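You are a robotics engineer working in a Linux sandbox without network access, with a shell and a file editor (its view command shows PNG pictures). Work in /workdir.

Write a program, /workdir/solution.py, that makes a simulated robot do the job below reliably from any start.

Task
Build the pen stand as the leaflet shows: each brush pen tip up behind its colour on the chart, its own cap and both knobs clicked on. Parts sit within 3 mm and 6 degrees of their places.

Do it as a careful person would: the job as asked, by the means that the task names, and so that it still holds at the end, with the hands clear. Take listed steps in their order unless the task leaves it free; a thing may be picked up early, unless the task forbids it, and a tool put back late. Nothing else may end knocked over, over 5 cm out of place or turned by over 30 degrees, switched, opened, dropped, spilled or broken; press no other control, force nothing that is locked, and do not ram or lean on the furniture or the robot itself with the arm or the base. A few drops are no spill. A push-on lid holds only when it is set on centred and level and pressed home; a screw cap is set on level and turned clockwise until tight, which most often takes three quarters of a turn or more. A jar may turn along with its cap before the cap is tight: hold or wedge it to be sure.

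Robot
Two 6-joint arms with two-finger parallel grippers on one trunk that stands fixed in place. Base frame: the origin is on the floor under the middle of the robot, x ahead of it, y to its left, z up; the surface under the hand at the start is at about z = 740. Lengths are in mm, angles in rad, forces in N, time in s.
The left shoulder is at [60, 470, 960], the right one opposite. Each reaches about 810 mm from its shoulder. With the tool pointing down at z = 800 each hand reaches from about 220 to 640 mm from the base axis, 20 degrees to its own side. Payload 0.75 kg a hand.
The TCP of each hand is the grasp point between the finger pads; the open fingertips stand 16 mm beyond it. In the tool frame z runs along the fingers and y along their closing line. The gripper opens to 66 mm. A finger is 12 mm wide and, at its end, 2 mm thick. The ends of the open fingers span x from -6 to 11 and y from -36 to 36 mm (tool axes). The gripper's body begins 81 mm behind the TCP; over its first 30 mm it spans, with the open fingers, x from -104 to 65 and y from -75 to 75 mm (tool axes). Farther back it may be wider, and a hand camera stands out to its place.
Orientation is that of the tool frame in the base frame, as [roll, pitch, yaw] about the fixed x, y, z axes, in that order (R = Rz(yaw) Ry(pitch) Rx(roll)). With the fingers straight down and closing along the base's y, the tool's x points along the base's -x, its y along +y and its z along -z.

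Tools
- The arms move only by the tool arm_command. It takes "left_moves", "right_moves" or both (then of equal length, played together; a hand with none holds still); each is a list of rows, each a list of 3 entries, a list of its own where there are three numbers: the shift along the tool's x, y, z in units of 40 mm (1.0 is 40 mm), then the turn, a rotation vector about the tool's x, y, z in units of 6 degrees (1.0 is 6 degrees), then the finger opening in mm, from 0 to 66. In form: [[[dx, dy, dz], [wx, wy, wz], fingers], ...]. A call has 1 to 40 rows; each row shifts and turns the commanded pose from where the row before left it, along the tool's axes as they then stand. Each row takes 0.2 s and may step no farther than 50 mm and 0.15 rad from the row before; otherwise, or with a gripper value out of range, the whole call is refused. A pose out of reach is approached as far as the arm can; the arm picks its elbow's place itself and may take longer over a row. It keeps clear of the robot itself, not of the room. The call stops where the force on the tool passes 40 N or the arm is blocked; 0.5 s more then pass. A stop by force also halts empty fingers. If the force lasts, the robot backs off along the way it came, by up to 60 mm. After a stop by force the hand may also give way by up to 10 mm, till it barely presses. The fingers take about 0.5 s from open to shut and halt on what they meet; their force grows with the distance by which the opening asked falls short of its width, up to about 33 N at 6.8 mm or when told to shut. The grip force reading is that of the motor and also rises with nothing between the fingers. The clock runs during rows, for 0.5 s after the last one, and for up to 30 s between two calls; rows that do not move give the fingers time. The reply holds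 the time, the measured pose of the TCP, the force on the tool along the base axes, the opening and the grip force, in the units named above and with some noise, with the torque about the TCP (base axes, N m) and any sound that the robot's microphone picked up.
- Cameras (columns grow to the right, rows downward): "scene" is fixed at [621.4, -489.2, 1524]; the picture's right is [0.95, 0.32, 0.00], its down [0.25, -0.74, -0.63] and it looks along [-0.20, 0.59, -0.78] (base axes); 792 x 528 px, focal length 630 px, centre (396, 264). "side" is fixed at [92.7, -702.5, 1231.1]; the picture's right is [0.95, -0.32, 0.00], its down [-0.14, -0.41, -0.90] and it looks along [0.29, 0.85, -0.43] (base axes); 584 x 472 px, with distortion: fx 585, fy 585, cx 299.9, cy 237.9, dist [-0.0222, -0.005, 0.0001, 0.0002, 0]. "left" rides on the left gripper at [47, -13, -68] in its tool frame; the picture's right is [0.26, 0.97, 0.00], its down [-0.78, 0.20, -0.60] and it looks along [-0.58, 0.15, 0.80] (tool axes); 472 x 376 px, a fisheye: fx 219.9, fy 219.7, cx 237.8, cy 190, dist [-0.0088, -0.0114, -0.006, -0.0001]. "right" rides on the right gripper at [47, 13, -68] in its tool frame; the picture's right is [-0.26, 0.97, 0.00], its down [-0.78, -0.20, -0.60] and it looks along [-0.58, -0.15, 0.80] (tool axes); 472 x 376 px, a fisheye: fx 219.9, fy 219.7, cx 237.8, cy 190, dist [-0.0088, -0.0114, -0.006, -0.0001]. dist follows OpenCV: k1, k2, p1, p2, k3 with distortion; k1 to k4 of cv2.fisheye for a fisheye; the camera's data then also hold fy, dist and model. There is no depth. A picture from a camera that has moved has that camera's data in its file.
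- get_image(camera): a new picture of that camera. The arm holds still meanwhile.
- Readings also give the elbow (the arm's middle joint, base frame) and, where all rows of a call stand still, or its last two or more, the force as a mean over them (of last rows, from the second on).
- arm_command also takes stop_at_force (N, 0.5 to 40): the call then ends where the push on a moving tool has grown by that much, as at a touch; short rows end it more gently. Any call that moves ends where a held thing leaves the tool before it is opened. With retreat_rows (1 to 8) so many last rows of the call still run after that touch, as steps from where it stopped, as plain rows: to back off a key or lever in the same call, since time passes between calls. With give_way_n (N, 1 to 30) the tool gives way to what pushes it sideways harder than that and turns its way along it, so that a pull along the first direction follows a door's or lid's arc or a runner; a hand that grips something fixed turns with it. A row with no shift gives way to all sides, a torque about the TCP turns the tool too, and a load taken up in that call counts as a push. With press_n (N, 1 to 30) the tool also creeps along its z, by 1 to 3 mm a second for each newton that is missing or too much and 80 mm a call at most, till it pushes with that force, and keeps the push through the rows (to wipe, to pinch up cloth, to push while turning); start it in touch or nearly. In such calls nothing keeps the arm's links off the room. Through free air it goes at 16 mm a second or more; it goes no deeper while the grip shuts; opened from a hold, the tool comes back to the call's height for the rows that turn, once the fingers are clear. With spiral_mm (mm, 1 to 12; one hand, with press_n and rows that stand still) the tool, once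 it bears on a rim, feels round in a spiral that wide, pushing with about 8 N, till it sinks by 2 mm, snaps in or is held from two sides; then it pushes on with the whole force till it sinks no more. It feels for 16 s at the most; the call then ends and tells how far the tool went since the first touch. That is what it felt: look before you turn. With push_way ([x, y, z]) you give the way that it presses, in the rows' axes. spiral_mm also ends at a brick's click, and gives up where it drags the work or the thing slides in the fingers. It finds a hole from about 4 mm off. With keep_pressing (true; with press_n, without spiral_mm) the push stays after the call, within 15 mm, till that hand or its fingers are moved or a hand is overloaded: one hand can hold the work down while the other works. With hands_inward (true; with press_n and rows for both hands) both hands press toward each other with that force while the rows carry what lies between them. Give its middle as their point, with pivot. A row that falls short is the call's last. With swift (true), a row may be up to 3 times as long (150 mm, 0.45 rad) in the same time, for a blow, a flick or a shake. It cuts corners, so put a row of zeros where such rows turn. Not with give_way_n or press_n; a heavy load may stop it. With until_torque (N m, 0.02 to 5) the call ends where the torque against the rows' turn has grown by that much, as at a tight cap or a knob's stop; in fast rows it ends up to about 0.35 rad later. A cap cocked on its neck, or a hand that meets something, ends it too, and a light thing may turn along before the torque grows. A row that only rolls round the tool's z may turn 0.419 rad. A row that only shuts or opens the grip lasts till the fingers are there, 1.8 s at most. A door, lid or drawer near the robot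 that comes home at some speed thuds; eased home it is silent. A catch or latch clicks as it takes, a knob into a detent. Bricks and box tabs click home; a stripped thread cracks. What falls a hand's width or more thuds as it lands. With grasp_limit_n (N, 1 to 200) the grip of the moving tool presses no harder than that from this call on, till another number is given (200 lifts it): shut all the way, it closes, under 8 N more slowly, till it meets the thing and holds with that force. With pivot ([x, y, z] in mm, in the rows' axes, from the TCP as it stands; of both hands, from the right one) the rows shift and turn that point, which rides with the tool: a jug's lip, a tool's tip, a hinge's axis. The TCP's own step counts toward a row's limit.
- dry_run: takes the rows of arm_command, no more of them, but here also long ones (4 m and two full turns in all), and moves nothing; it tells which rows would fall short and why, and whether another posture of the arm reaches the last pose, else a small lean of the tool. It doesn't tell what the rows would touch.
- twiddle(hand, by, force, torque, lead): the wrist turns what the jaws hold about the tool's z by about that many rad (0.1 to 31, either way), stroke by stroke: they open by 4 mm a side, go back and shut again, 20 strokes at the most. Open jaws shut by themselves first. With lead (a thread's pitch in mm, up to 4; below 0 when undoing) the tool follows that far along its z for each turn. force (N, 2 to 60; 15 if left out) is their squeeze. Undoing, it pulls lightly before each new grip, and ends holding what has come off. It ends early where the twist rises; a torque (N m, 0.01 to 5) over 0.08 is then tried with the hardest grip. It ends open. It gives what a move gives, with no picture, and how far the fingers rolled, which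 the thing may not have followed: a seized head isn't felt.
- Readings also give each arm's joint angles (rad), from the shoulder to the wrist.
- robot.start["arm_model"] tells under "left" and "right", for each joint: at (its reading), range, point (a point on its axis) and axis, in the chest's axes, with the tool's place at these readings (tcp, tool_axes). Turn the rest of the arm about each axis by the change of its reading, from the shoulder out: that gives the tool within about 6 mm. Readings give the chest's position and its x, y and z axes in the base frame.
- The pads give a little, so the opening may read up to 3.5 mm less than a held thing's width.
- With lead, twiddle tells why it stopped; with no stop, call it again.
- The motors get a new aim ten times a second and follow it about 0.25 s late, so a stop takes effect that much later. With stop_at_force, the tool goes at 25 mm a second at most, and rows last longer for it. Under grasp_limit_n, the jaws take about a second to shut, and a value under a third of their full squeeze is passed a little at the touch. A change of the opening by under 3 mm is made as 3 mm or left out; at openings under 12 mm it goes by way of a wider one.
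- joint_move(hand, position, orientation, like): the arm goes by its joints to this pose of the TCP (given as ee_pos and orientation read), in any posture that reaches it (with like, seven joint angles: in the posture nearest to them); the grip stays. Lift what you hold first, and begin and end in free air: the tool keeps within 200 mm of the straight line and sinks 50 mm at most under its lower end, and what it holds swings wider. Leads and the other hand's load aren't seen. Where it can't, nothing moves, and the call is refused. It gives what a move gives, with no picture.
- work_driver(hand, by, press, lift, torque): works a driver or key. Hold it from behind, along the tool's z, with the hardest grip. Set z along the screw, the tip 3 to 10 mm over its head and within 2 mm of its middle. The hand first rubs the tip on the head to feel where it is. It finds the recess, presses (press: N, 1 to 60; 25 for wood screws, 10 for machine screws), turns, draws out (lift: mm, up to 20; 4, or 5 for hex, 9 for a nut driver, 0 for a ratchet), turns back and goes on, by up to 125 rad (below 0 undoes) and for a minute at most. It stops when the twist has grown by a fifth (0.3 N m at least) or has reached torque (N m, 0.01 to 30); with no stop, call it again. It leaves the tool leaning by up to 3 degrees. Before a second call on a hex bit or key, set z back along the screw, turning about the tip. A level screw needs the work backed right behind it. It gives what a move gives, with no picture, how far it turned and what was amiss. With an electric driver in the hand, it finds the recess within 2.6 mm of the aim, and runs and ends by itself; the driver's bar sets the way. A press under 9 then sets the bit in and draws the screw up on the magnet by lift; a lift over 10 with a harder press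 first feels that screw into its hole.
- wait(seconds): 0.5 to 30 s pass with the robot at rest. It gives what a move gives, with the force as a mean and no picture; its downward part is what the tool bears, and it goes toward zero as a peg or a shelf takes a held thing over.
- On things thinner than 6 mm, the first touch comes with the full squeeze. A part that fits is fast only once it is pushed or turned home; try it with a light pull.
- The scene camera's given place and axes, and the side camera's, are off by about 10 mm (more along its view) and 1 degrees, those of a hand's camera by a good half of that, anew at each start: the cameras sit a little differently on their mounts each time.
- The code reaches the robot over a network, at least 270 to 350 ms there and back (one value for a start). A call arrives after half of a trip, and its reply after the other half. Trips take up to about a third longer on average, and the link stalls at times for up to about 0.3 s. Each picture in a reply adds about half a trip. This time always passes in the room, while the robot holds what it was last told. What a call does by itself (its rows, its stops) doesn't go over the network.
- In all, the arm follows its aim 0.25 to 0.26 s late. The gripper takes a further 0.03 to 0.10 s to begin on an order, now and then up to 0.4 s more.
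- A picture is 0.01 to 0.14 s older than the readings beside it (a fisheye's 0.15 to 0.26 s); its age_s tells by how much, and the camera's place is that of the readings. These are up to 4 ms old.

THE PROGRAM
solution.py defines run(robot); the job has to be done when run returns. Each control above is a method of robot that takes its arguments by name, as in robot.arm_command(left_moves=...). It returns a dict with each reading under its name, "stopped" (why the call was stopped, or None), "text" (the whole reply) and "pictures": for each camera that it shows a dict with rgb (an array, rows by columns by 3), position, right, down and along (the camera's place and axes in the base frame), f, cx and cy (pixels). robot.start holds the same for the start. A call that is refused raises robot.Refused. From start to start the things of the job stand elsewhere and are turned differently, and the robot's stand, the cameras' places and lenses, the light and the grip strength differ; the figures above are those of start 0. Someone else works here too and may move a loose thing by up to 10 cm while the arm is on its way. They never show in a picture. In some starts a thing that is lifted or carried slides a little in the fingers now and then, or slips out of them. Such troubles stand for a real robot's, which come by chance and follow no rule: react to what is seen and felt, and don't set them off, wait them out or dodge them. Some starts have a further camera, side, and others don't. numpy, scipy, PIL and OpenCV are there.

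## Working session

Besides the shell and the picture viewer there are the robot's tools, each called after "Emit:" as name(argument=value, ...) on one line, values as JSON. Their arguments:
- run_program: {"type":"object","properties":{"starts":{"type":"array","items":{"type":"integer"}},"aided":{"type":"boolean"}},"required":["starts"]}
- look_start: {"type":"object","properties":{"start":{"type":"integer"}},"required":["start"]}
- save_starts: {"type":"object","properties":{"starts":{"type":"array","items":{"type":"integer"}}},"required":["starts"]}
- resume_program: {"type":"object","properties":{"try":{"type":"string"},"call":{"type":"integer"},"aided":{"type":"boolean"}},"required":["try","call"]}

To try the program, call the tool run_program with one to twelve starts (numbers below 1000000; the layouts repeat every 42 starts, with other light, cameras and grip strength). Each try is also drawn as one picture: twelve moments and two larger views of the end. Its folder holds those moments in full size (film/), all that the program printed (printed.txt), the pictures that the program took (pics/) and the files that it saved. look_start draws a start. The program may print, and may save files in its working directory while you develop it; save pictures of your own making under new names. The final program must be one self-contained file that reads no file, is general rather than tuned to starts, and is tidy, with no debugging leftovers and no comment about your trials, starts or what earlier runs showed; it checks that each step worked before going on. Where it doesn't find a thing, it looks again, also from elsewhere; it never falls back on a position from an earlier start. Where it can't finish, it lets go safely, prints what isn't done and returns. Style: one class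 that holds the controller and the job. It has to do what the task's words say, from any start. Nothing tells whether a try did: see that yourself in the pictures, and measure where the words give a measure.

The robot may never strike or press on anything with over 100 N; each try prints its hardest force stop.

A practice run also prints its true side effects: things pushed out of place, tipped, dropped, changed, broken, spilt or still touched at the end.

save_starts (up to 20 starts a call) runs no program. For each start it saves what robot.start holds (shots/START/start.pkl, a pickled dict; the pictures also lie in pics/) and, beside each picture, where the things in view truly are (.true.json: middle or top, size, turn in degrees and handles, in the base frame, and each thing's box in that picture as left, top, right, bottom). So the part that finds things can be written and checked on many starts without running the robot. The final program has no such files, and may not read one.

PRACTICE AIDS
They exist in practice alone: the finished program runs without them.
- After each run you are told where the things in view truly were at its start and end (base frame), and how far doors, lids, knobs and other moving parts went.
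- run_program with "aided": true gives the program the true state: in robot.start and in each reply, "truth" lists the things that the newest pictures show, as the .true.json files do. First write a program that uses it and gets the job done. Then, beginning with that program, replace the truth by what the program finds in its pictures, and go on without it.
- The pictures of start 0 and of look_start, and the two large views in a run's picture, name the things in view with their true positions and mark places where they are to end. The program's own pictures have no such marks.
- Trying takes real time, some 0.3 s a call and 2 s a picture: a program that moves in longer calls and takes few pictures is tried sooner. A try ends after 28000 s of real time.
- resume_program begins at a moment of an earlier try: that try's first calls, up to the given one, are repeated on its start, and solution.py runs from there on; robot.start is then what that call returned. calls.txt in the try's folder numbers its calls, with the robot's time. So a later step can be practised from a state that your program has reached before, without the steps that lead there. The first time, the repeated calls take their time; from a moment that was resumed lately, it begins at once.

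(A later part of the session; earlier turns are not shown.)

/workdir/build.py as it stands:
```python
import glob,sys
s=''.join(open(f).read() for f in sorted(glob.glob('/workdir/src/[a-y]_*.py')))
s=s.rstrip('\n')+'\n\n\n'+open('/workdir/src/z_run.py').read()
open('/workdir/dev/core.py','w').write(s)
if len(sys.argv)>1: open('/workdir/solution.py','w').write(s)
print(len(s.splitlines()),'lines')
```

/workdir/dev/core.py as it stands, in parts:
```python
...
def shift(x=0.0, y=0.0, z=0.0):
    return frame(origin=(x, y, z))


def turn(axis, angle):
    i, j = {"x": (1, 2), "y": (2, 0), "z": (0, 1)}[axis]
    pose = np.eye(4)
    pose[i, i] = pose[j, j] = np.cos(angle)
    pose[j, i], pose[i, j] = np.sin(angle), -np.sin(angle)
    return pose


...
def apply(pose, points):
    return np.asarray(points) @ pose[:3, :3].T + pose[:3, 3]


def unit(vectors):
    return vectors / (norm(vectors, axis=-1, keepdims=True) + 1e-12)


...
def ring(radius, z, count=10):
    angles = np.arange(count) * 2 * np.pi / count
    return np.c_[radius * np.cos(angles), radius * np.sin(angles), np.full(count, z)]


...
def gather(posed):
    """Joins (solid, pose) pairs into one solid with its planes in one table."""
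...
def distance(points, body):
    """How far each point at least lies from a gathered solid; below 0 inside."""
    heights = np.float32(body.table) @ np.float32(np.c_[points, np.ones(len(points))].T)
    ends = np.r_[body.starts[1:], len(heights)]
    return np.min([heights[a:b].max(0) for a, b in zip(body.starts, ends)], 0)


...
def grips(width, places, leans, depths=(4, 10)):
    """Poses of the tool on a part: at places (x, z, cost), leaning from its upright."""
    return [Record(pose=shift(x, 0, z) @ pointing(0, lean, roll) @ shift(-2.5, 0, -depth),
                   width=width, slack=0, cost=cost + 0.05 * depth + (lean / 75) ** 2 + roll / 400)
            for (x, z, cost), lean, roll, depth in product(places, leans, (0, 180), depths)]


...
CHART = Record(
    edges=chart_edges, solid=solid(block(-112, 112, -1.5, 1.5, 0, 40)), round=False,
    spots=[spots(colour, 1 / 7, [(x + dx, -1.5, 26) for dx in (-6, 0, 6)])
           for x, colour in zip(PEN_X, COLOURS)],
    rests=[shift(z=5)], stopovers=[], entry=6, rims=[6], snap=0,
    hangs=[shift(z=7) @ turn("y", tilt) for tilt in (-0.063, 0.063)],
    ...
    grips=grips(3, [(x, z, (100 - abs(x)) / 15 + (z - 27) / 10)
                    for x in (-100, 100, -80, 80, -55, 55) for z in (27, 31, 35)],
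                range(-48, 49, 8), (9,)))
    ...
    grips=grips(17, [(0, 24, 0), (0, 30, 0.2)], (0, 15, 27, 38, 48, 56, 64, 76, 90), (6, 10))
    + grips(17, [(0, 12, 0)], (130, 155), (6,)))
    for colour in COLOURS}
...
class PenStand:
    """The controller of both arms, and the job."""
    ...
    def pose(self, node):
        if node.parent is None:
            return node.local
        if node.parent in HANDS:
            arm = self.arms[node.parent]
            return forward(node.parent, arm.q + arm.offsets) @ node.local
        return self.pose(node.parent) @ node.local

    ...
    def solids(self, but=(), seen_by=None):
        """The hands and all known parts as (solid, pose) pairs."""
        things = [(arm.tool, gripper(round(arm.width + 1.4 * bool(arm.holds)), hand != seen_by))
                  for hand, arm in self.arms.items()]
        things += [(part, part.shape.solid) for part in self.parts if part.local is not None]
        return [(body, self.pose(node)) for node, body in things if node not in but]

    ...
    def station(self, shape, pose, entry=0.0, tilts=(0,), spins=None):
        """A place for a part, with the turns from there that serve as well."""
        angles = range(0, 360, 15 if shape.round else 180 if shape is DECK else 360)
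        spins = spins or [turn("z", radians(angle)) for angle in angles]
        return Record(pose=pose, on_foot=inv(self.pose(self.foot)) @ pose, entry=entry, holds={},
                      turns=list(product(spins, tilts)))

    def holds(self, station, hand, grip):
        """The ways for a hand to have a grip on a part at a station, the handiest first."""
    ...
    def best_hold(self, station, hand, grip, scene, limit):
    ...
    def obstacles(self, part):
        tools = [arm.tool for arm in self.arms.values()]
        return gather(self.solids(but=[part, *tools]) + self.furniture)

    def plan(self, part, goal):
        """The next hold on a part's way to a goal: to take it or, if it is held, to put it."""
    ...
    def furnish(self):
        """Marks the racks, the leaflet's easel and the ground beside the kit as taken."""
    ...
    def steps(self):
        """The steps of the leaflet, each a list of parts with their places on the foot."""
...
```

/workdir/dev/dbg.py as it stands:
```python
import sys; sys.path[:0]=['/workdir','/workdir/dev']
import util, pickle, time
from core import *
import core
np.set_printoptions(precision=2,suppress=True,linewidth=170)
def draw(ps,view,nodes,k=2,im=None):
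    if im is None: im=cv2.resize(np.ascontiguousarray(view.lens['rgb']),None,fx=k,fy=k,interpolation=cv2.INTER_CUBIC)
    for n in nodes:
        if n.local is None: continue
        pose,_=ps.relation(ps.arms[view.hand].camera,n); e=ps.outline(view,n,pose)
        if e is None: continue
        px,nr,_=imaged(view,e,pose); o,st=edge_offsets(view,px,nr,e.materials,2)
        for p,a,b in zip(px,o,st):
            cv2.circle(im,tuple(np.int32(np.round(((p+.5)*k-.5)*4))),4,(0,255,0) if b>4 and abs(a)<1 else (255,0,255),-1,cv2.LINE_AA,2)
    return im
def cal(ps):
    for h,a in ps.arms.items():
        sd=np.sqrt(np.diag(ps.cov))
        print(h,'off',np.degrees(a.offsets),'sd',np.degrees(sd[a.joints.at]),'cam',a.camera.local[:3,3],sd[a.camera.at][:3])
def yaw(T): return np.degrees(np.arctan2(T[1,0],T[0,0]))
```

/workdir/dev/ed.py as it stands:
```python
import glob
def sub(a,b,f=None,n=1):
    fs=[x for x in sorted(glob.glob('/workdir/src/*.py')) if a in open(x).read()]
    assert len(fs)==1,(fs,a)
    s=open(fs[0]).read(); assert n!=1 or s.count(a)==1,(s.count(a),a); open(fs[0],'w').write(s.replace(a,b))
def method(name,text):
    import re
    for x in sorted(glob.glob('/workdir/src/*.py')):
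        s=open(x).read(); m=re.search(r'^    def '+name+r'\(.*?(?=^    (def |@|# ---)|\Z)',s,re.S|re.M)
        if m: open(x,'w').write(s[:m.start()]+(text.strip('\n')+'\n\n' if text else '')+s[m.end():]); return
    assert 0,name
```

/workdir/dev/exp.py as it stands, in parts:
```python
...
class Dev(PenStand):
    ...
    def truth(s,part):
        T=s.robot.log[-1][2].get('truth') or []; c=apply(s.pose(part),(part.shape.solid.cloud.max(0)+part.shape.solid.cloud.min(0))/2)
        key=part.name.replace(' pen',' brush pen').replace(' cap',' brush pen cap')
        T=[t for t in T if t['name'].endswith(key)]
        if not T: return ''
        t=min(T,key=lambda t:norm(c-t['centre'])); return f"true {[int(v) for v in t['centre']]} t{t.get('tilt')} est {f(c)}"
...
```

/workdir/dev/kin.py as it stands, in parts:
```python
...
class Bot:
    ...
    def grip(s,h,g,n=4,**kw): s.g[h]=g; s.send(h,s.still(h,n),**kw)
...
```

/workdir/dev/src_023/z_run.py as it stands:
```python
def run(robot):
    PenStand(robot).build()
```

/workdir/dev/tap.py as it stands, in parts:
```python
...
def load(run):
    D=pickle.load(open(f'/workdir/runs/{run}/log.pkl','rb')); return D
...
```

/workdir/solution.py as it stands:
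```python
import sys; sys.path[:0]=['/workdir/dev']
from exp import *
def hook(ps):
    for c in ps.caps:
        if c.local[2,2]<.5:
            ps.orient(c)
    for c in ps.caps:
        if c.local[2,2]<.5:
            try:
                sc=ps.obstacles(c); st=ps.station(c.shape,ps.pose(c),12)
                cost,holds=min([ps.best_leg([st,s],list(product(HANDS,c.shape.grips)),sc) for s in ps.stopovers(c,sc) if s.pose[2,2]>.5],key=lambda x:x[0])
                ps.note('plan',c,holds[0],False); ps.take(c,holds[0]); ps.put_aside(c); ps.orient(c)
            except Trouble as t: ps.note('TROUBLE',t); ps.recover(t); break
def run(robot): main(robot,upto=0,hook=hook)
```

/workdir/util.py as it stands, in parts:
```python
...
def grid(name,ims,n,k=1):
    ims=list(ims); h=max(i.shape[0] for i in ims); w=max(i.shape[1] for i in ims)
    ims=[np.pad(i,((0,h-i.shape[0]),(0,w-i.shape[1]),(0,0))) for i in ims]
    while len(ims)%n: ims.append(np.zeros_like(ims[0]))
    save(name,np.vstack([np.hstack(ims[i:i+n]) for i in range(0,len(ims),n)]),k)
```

```bash
cd /workdir; cat > dev/plantest.py <<'EOF'
import sys; sys.path[:0]=['/workdir/dev']
from tap import *
from multiprocessing import Pool
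class R: pass
def scene(s,seed=0):
    r=R(); r.start=util.load(s); ps=PenStand(r); T=util.truth(s); rng=np.random.default_rng(s+seed)
    def get(n): return [t for t in T if t['name']==n]
    def up(t,h): return shift(*t['centre'])@turn('z',radians(t['yaw']))@shift(z=h)
    ps.foot.local=up(T[0],12); ps.deck.local=up(get('pen deck')[0],-4); ps.chart.local=up(get('colour chart')[0],-20)
    for p,t in zip(ps.pillars,sorted(get('pillar'),key=lambda t:-t['centre'][1])): p.local=up(t,-35.75) if t['tilt']<45 else up(t,0)@LYING@shift(z=-35)
    for p,t in zip(ps.knobs,get('pillar knob')): p.local=up(t,-9)
    for p,c in zip(ps.pens,COLOURS):
        t=get(c+' brush pen')[0]; p.local=shift(*t['centre'][:2],758.5)@turn('z',radians(t['yaw']+90))@LYING@shift(z=-68.5)
    a,b=get('red brush pen cap')[0],get('orange brush pen cap')[0]; c0=np.array(a['centre'][:2],float); way=np.array([0,1.])
    if a['tilt']<45 and b['tilt']<45: way=unit(c0-b['centre'][:2])
    elif a['tilt']>45: c0=np.array(b['centre'][:2])+120*way
    sites=[shift(*c0+40*k*way,TABLE)@turn('z',-np.arctan2(*way)) for k in (0,-3,2,-4,-1,1,-2)]
    for p,site in zip(ps.caps,sites): p.local=site@shift(z=10)
    ps.furnish(); pegs=gather([(PEG,x) for x in sites])
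    for k in rng.permutation(7)[:2]:
        p=ps.caps[k]; oth=gather(ps.solids([p]))
        while 1:
            low=rng.random()<.3; p.local=sites[k]@turn('z',rng.uniform(0,6.28))@shift(rng.uniform(-12,12),rng.uniform(14,40 if low else 18),8.7 if low else 18.7)@LYING@shift(z=-18)
            cl=apply(p.local,np.vstack([ring(8.3,z) for z in range(0,37,4)]))
            if distance(cl,pegs).min()>0 and distance(cl,oth).min()>0 and (low or abs((inv(sites[k])@p.local@shift(z=18))[0,3])<17): break
    return ps
def one(s):
    ps=scene(s); t0=time.time(); out=[]
    for step in ps.steps():
      out.append('|')
      for p,place in step:
        d='~' if p not in ps.pens and abs(p.local[2,2])<.5 else ''
        try:
            for _ in range(4):
                goal=ps.station(p.shape,ps.foot.local@place,p.shape.entry,spins=CHART_ENTRIES if p is ps.chart else None)
                h=ps.plan(p,goal); arm=ps.arms[h.hand]; arm.holds=p; arm.grip=h.grip; p.parent=arm.tool; p.local=inv(h.grip.pose)
                g=ps.plan(p,goal); arm.holds=None; p.parent=None; p.local=g.station.pose@g.spin
                lean=np.degrees(np.arccos(-h.grip.pose[2,2])); c=h.cost+g.cost+h.grip.cost
                d+=f"{h.hand[0].upper()}{lean:.0f}"+('s' if h.grip.slack else '')+(f":{c:.0f}" if c>12 else '')+('' if g.station is goal else '>')
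                if g.station is goal: break
            else: d+='XXX'
        except Trouble: d+='XXX'
        for arm in ps.arms.values(): arm.holds=None
        out.append(d); p.parent=ps.foot; p.local=place
    return f"{s} x{ps.foot.local[0,3]:.0f} {time.time()-t0:.0f}s "+' '.join(out)
if __name__=='__main__':
    with Pool(2) as P:
        for s in P.imap(one,[int(a) for a in sys.argv[1:]]): print(s,flush=True)
EOF
OMP_NUM_THREADS=1 python3 dev/plantest.py $(seq 0 41)
```

```text
0 x468 96s | R27>L15 R15 | L18 | R15>L0 R15 | L0 | L78 L53 L68 L53 L68 L60 L60 | L0 L27 ~L76 L27 ~R56 L15 R15
1 x455 75s | R48 R0 | R18 | R50 R0 | L0 | L78 L53 L78 L60 L60 L78 L78 | ~R76 R38 L15 R27 R15 ~R56 R0
2 x478 92s | L15 R15 | L27 | R0>L0 R15 | L0 | L78 L53 L78 L78 L53 L78 L78 | L15 R56 L0 R38 L27 ~R76 ~R76s
3 x506 110s | R15>L27 R0 | R27 | R0>L15 R0 | XXX | L78 L60 R68 L78 L78 L90 L68 | R15 R27 L27 R38 R38 ~R90s:14 ~R56>L15
4 x469 129s | R38 R15 | R18 | R35 R0 | L0 | L60 L53 L68 L60 L68 R90 R90>R68 | L15 ~R90 ~XXX R15 R15 R0 R0
5 x511 82s | L38 R27 | L27 | R0>L0 R25 | L0 | L78 L53 L78 L53 L60 L78 L78 | L0 ~L76 L0 L27 ~L64 L27 L27
6 x517 77s | R48 R0 | R18 | R43 R0 | L8 | L53 L53 L78 L60 L68 L68 L78>R90 | L27 R38 ~R76 ~R56 R15 R15 R0
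7 x452 93s | L27 L38 | R27 | R0>L0 R0 | L0 | L78 L78 L78 L60 L60 L78 L60 | ~L90s:19 L38 L0 R27 L15 ~R90 R15
8 x517 78s | R27>L27 R15 | R36 | R0>L0 R15 | L0 | L78 L78 L78 L60 L53 L78 L60 | ~L90s:20 L48 L15 ~R56 L27 L27 R27
9 x513 89s | L48:17 ~R48 | R27 | R43 R0 | L0 | L68 L60 L68 L60 L60 R90 L90>R68 | L27 R38 L27 ~R48 R15 R15 ~R56
10 x460 79s | L38 R27 | L27 | R15>L0 R15 | L24 | L68 L53 L68 L60 L60 L68 L78 | L15 L38 L0 ~R90s:13 ~XXX L27 R15
11 x562 62s | R38>L38 R27 | L36 | R0>L15 R25 | L8:12 | L68 L68 L78 L78 L60 L78 L78 | L38 ~R76>L56 L27 ~R90 R48 R38 R38
Still running in the background as job /tmp/bash_jobs.1000/01c91f15313e (pid 18956).
```

```bash
cd /workdir; sleep 500; tail -n +13 /tmp/bash_jobs.1000/01c91f15313e/stdout
```

```text
12 x557 63s | L56:18 R15 | R36 | R0>L15 R15 | L8 | L68 L53 L78 L60 L60 L78 L90>R90 | L27 ~R90s:13 L38 R38 R38 ~R56 R27
13 x514 84s | L38 R48:16 | L18 | R25>L0 R25 | L0 | L78 L53 L78 L53 L53 L78 L78 | ~R56s:14>L0 L27 L0 ~R56s L15 L15 L27
14 x460 90s | R27>L15 R15 | L18 | R0>L0 R0 | L0 | L60 L53 L78 L78 L53 L78 L60 | L15 R38 L15 ~R90 R27 R15 ~R90
15 x571 77s | L48 R56:17 | L27 | R15>L15 R25 | L0 | L60 L53 L78 L60 L60 L78 L60 | L27 R15>L27 ~L64 ~R76 L38 R38 R38
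16 x455 95s | R15>L15 R0 | L18 | R0>L0 R0 | L0 | L68 L53 L68 L53 L53 L60 L60 | ~L76 R48 L0 R38 L15 ~R76 R15
17 x525 73s | L0 R27 | L27 | R0>L0 R15 | L0 | L60 L60 L78 L68 L60 L60 L78 | ~R90 ~R76s L27 R38 R27 R27 R15
18 x500 89s | R15>L27 R15 | L27 | R0>L0 R15 | L0 | L68 L53 L60 L60 L60 L60 L78 | ~L76s L27 ~L90s:19 R38 L27 R27 R15
19 x565 55s | R38>L27 R27 | L36 | R15>L0 R25 | L0 | L78 L78 L78 L90 L78 L78 L78 | L15 L48 ~L90 R64 ~R76 L38 R38
20 x573 65s | R48>L27 R15 | R27 | R0>L25 R15 | L24 | L78 L60 L78 L68 L78>L90 R90 R90:12 | ~R90s:19 R48 R38 R38 R27 ~R64s R27
21 x475 73s | R38 R0 | R18 | R43 R0 | L0 | L78 L53 L78 L68 L60 L78 R78 | ~R48s R27 L27 R27 ~R90 R15 R0
22 x460 82s | L38 R38 | L18 | R0>L0 R15 | L16 | L53 L53 L60 L53 L68 L78 L78 | L0 ~R90 L0 R38 L15 L15 ~R76
23 x521 72s | R38>L15 R15 | L27 | R0>L0 R15 | L0 | L78 L53 L68 L53 L68 L60 L60 | L15 R56 ~R56 R38 L27 ~R90 R27
24 x561 51s | L38 R27 | L27 | R15>L0 R25 | L8 | L78 L78 L78 L60 L60 L78 L60 | L15 L48 L15 R56 L27 ~R64 ~R56
25 x514 79s | R27>L15 R15 | L27 | R0>L15 R15 | L0 | L68 L53 L78 L53 L60 L68 L60 | L15 L38 ~R64 ~R64s:17 L27 R27 R15
26 x472 86s | R15>L27 R0 | R18 | R0>L0 R0 | L0 | L68 L53 L68 L53 L53 L68 L68 | ~XXX L27 L15 R27 L27 R15 ~L64
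27 x462 86s | L27 R15 | R27 | R0>L0 R0 | L0 | L60 L53 L78 L78 L53 L60 L78 | ~L76s ~R76 L15 R38 L27 L27 R15
28 x528 95s | L15 R27 | R27 | R0>L15 R15 | L0 | L53 L53 L78 L60 L68 L78 L78>R60 | L15 ~R64 L27 R38 R27 ~R76 R15
29 x465 76s | L38 R15 | L9 | L43 R15 | L0 | L78 L53 L60 L53 L60 L78 L60 | ~L76 L15 L0 L27 L0 ~L56s:12 L15
30 x475 88s | L27 R48 | L9 | R15>L0 R15 | L16 | L60 L60 L78 L53 L60 L78 L60 | L15 L27 L15 L38 ~L90s:15 ~L76 L15
31 x515 70s | L38 R15 | L27 | R15>L0 R15 | L0 | L78 L53 L78 L78 L60 L78 L78 | L27 R56 ~R76 R38 ~R48s R27 R27
32 x517 81s | L27 R27 | L9 | R15>L0 R25 | L0 | L78 L53 L78 L53 L53 L78 L78 | L0 ~L76s:14 L0 L15 L15 L15 ~R64
33 x404 80s | L27 R38 | R0 | R35 R0 | L0 | L68 L53 L68 L60 L60 L68 L68 | R27 ~R48 R15 R15 ~R90s:21 R15 R15
34 x518 53s | R48 R38 | R27 | R43 R0 | L8 | L78 L60 R78 L78 L68 R78 R90 | R38 R38 ~R64 R27 R15 R15 ~R56
35 x561 60s | R56 R0 | R27 | R50 R0 | L16 | L68 L60 R78 L78 L90>R78 R78 R90 | R48 R38 R38 ~R76 R27 R15 ~R56
36 x517 58s | R48 R27 | R27 | R50 R0 | L8 | L78 L60 L78 L78 L60 R78 R90:12 | ~R76 ~R76s:13 L27 R27 R27 R15 R15
37 x472 86s | L38 R15 | L18 | R0>L0 R15 | L0 | L78 L53 L78 L53 L60 L78 L60 | ~L90 R48 L0 R38 L27 L15 ~R90
38 x512 86s | R15>L27 R15 | R36 | R0>L0 R15 | L0 | L78 L60 L78 L78 L60 L78 L78 | ~L64s:17 R48 L15 R38 L27 ~R76 R15
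39 x566 70s | R48>L27 R38 | L27 | R15>L0 R35 | L8 | L78 L78 L68 L78 L78 L78 L78 | L15 L48 ~L90 R15>L27 L27 L27 ~R76
40 x471 101s | L0 R15 | L18 | R0>L0 R15 | L0 | L68 L53 L53 L68 L53 L78 L78 | L0 ~R90>L76 L0 ~R64 L15 L15 L15
41 x468 63s | R56 R0 | L27 | R50 R0 | L0 | L68 L60 L78 L78 L60 L90 L78 | ~R76 ~R90s L15 R27 L27 R15 R15
```

```bash
cd /workdir; cat > /tmp/m.py <<'EOF'
import sys; sys.path[:0]=['/workdir/dev']
from plantest import *
ps=scene(3); S=ps.steps()
for st in S[:3]:
    for p,pl in st: p.parent=ps.foot; p.local=pl
p,place=S[3][0]; print(ps.foot.local[:3,3],yaw(ps.foot.local),p.local[:3,3],yaw(p.local))
goal=ps.station(p.shape,ps.foot.local@place,p.shape.entry,spins=CHART_ENTRIES); start=ps.station(p.shape,p.local,12,(0,-4,4,-8,8,-13,13,-18,18)); sc=ps.obstacles(p)
for h in HANDS:
  for name,st in (('start',start),('goal',goal)):
    ok=[(round(g.pose[0,3]),round(np.degrees(np.arctan2(g.pose[0,2],-g.pose[2,2]))),int(g.pose[1,1])) for g in CHART.grips if ps.best_hold(st,h,g,sc,40)]
    ik=sum(bool(ps.holds(st,h,g)) for g in CHART.grips)
    print(h,name,ik,len(ok),'x',sorted({o[0]//20*20 for o in ok}),'lean',sorted({o[1] for o in ok}),{o[2] for o in ok})
EOF
python3 /tmp/m.py; python3 -c "
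import util,cv2
util.grid('a',[util.load(s)['pictures']['scene']['rgb'] for s in (3,30)],2)"
```

```text
[506.  37. 764.] 88.0 [601. 168. 745.] -85.0
left start 280 163 x [-120, -100, -80, -60, 40, 60, 80] lean [-32, -24, -16, -8, 0, 8, 16, 24, 32, 40, 48] {1, -1}
left goal 111 37 x [40, 60, 80, 100] lean [-24, -16, -8, 0] {1, -1}
right start 0 0 x [] lean [] set()
right goal 72 6 x [-120, -100] lean [16, 24] {1, -1}
```

View /workdir/v/a.png

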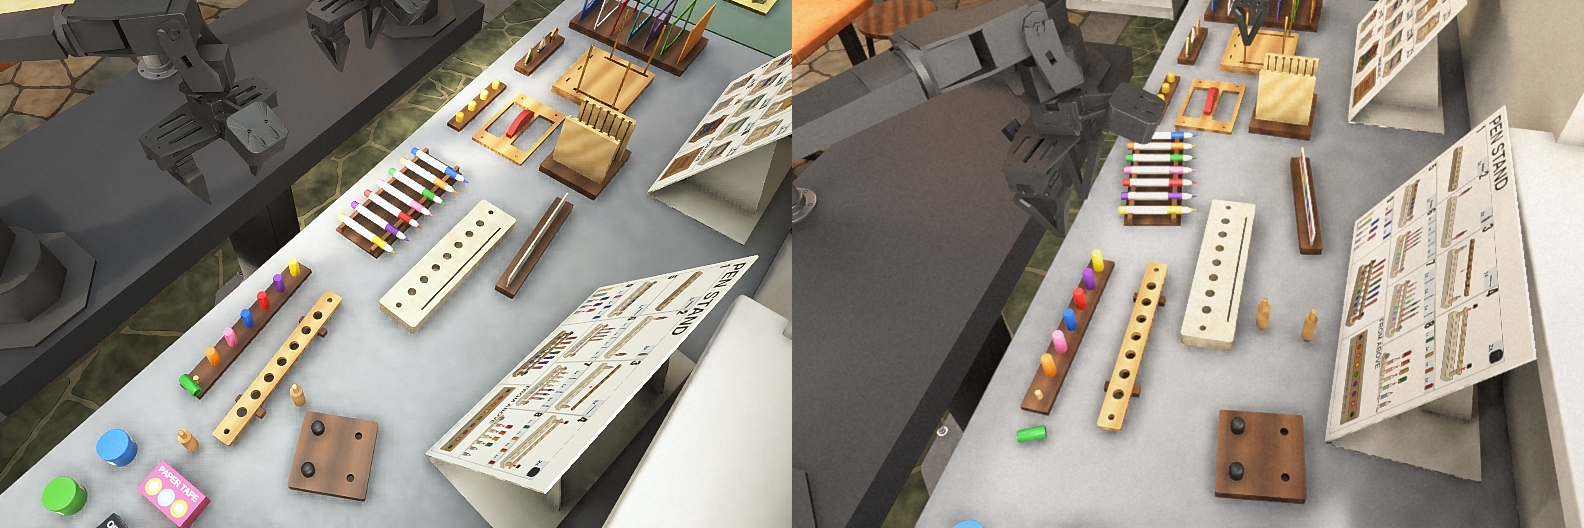

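```bash
cd /workdir; cat > /tmp/e.py <<'EOF'
import sys; sys.path[:0]=['/workdir/dev']
from ed import *
sub('for x in (-100, 100, -80, 80, -55, 55) for z','for x in (-100, 100, -80, 80, -55, 55, -28, 28, 0) for z')
sub('''    + grips(17, [(0, 12, 0)], (130, 155), (6,)))''','''    + grips(17, [(0, 5, 2), (0, 11, 1), (0, 17, 0.5)], (64, 76, 90), (5, 10))
    + grips(17, [(0, 12, 0)], (130, 155), (6,)))''')
EOF
python3 /tmp/e.py; python3 build.py; sed -i 's/^for h in HANDS:/for h in ["left"]:/' /tmp/m.py; cat >> /tmp/m.py <<'EOF'
for name,st in (('start',start),('goal',goal)):
    for x in (-28,0,28,55,80,100): print(name,x,sorted({round(np.degrees(np.arctan2(g.pose[0,2],-g.pose[2,2]))) for g in CHART.grips if abs(apply(g.pose,(2.5,0,9))[0]-x)<1 and ps.best_hold(st,'left',g,sc,40)}))
EOF
python3 /tmp/m.py; OMP_NUM_THREADS=1 python3 dev/plantest.py 3 4 10 26
```

```text
2005 lines
[506.  37. 764.] 88.0 [601. 168. 745.] -85.0
left start 424 278 x [-120, -100, -80, -60, -40, -20, 0, 20, 40, 60, 80] lean [-32, -24, -16, -8, 0, 8, 16, 24, 32, 40, 48] {1, -1}
left goal 171 50 x [-40, 0, 20, 40, 60, 80, 100] lean [-40, -32, -24, -16, -8, 0] {1, -1}
start -28 [-16, -8, 0, 8, 16, 24, 32, 40, 48]
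start 0 [-8, 0, 8, 16, 24, 32, 40, 48]
start 28 [0, 8, 16, 24, 32, 40, 48]
start 55 [8, 16, 24, 32, 40, 48]
start 80 [16, 24, 32, 40, 48]
start 100 [16, 24, 32, 40, 48]
goal -28 [-40]
goal 0 [-32, -24]
goal 28 [-32, -24, -16]
goal 55 [-24, -16, -8]
goal 80 [-24, -16, -8]
goal 100 [-16, -8, 0]
3 x506 102s | R15>L27 R0 | R27 | R0>L15 R0 | XXX | L78 L60 R68 L78 L78 L90 L68 | R15 R27 L27 R38 R38 ~R76 ~R56>L15
4 x469 126s | R38 R15 | R18 | R35 R0 | L0 | L60 L53 L68 L60 L68 R90 R90>R68 | L15 ~R90 ~R90s:26 R15 R15 R0 R0
10 x460 100s | L38 R27 | L27 | R15>L0 R15 | L24 | L68 L53 L68 L60 L60 L68 L78 | L15 L38 L0 ~R90s:13 ~R90s:16 L27 R15
26 x472 100s | R15>L27 R0 | R18 | R0>L0 R0 | L0 | L68 L53 L68 L53 L53 L68 L68 | ~L90s:13 L27 L15 R27 L27 R15 ~L64
```

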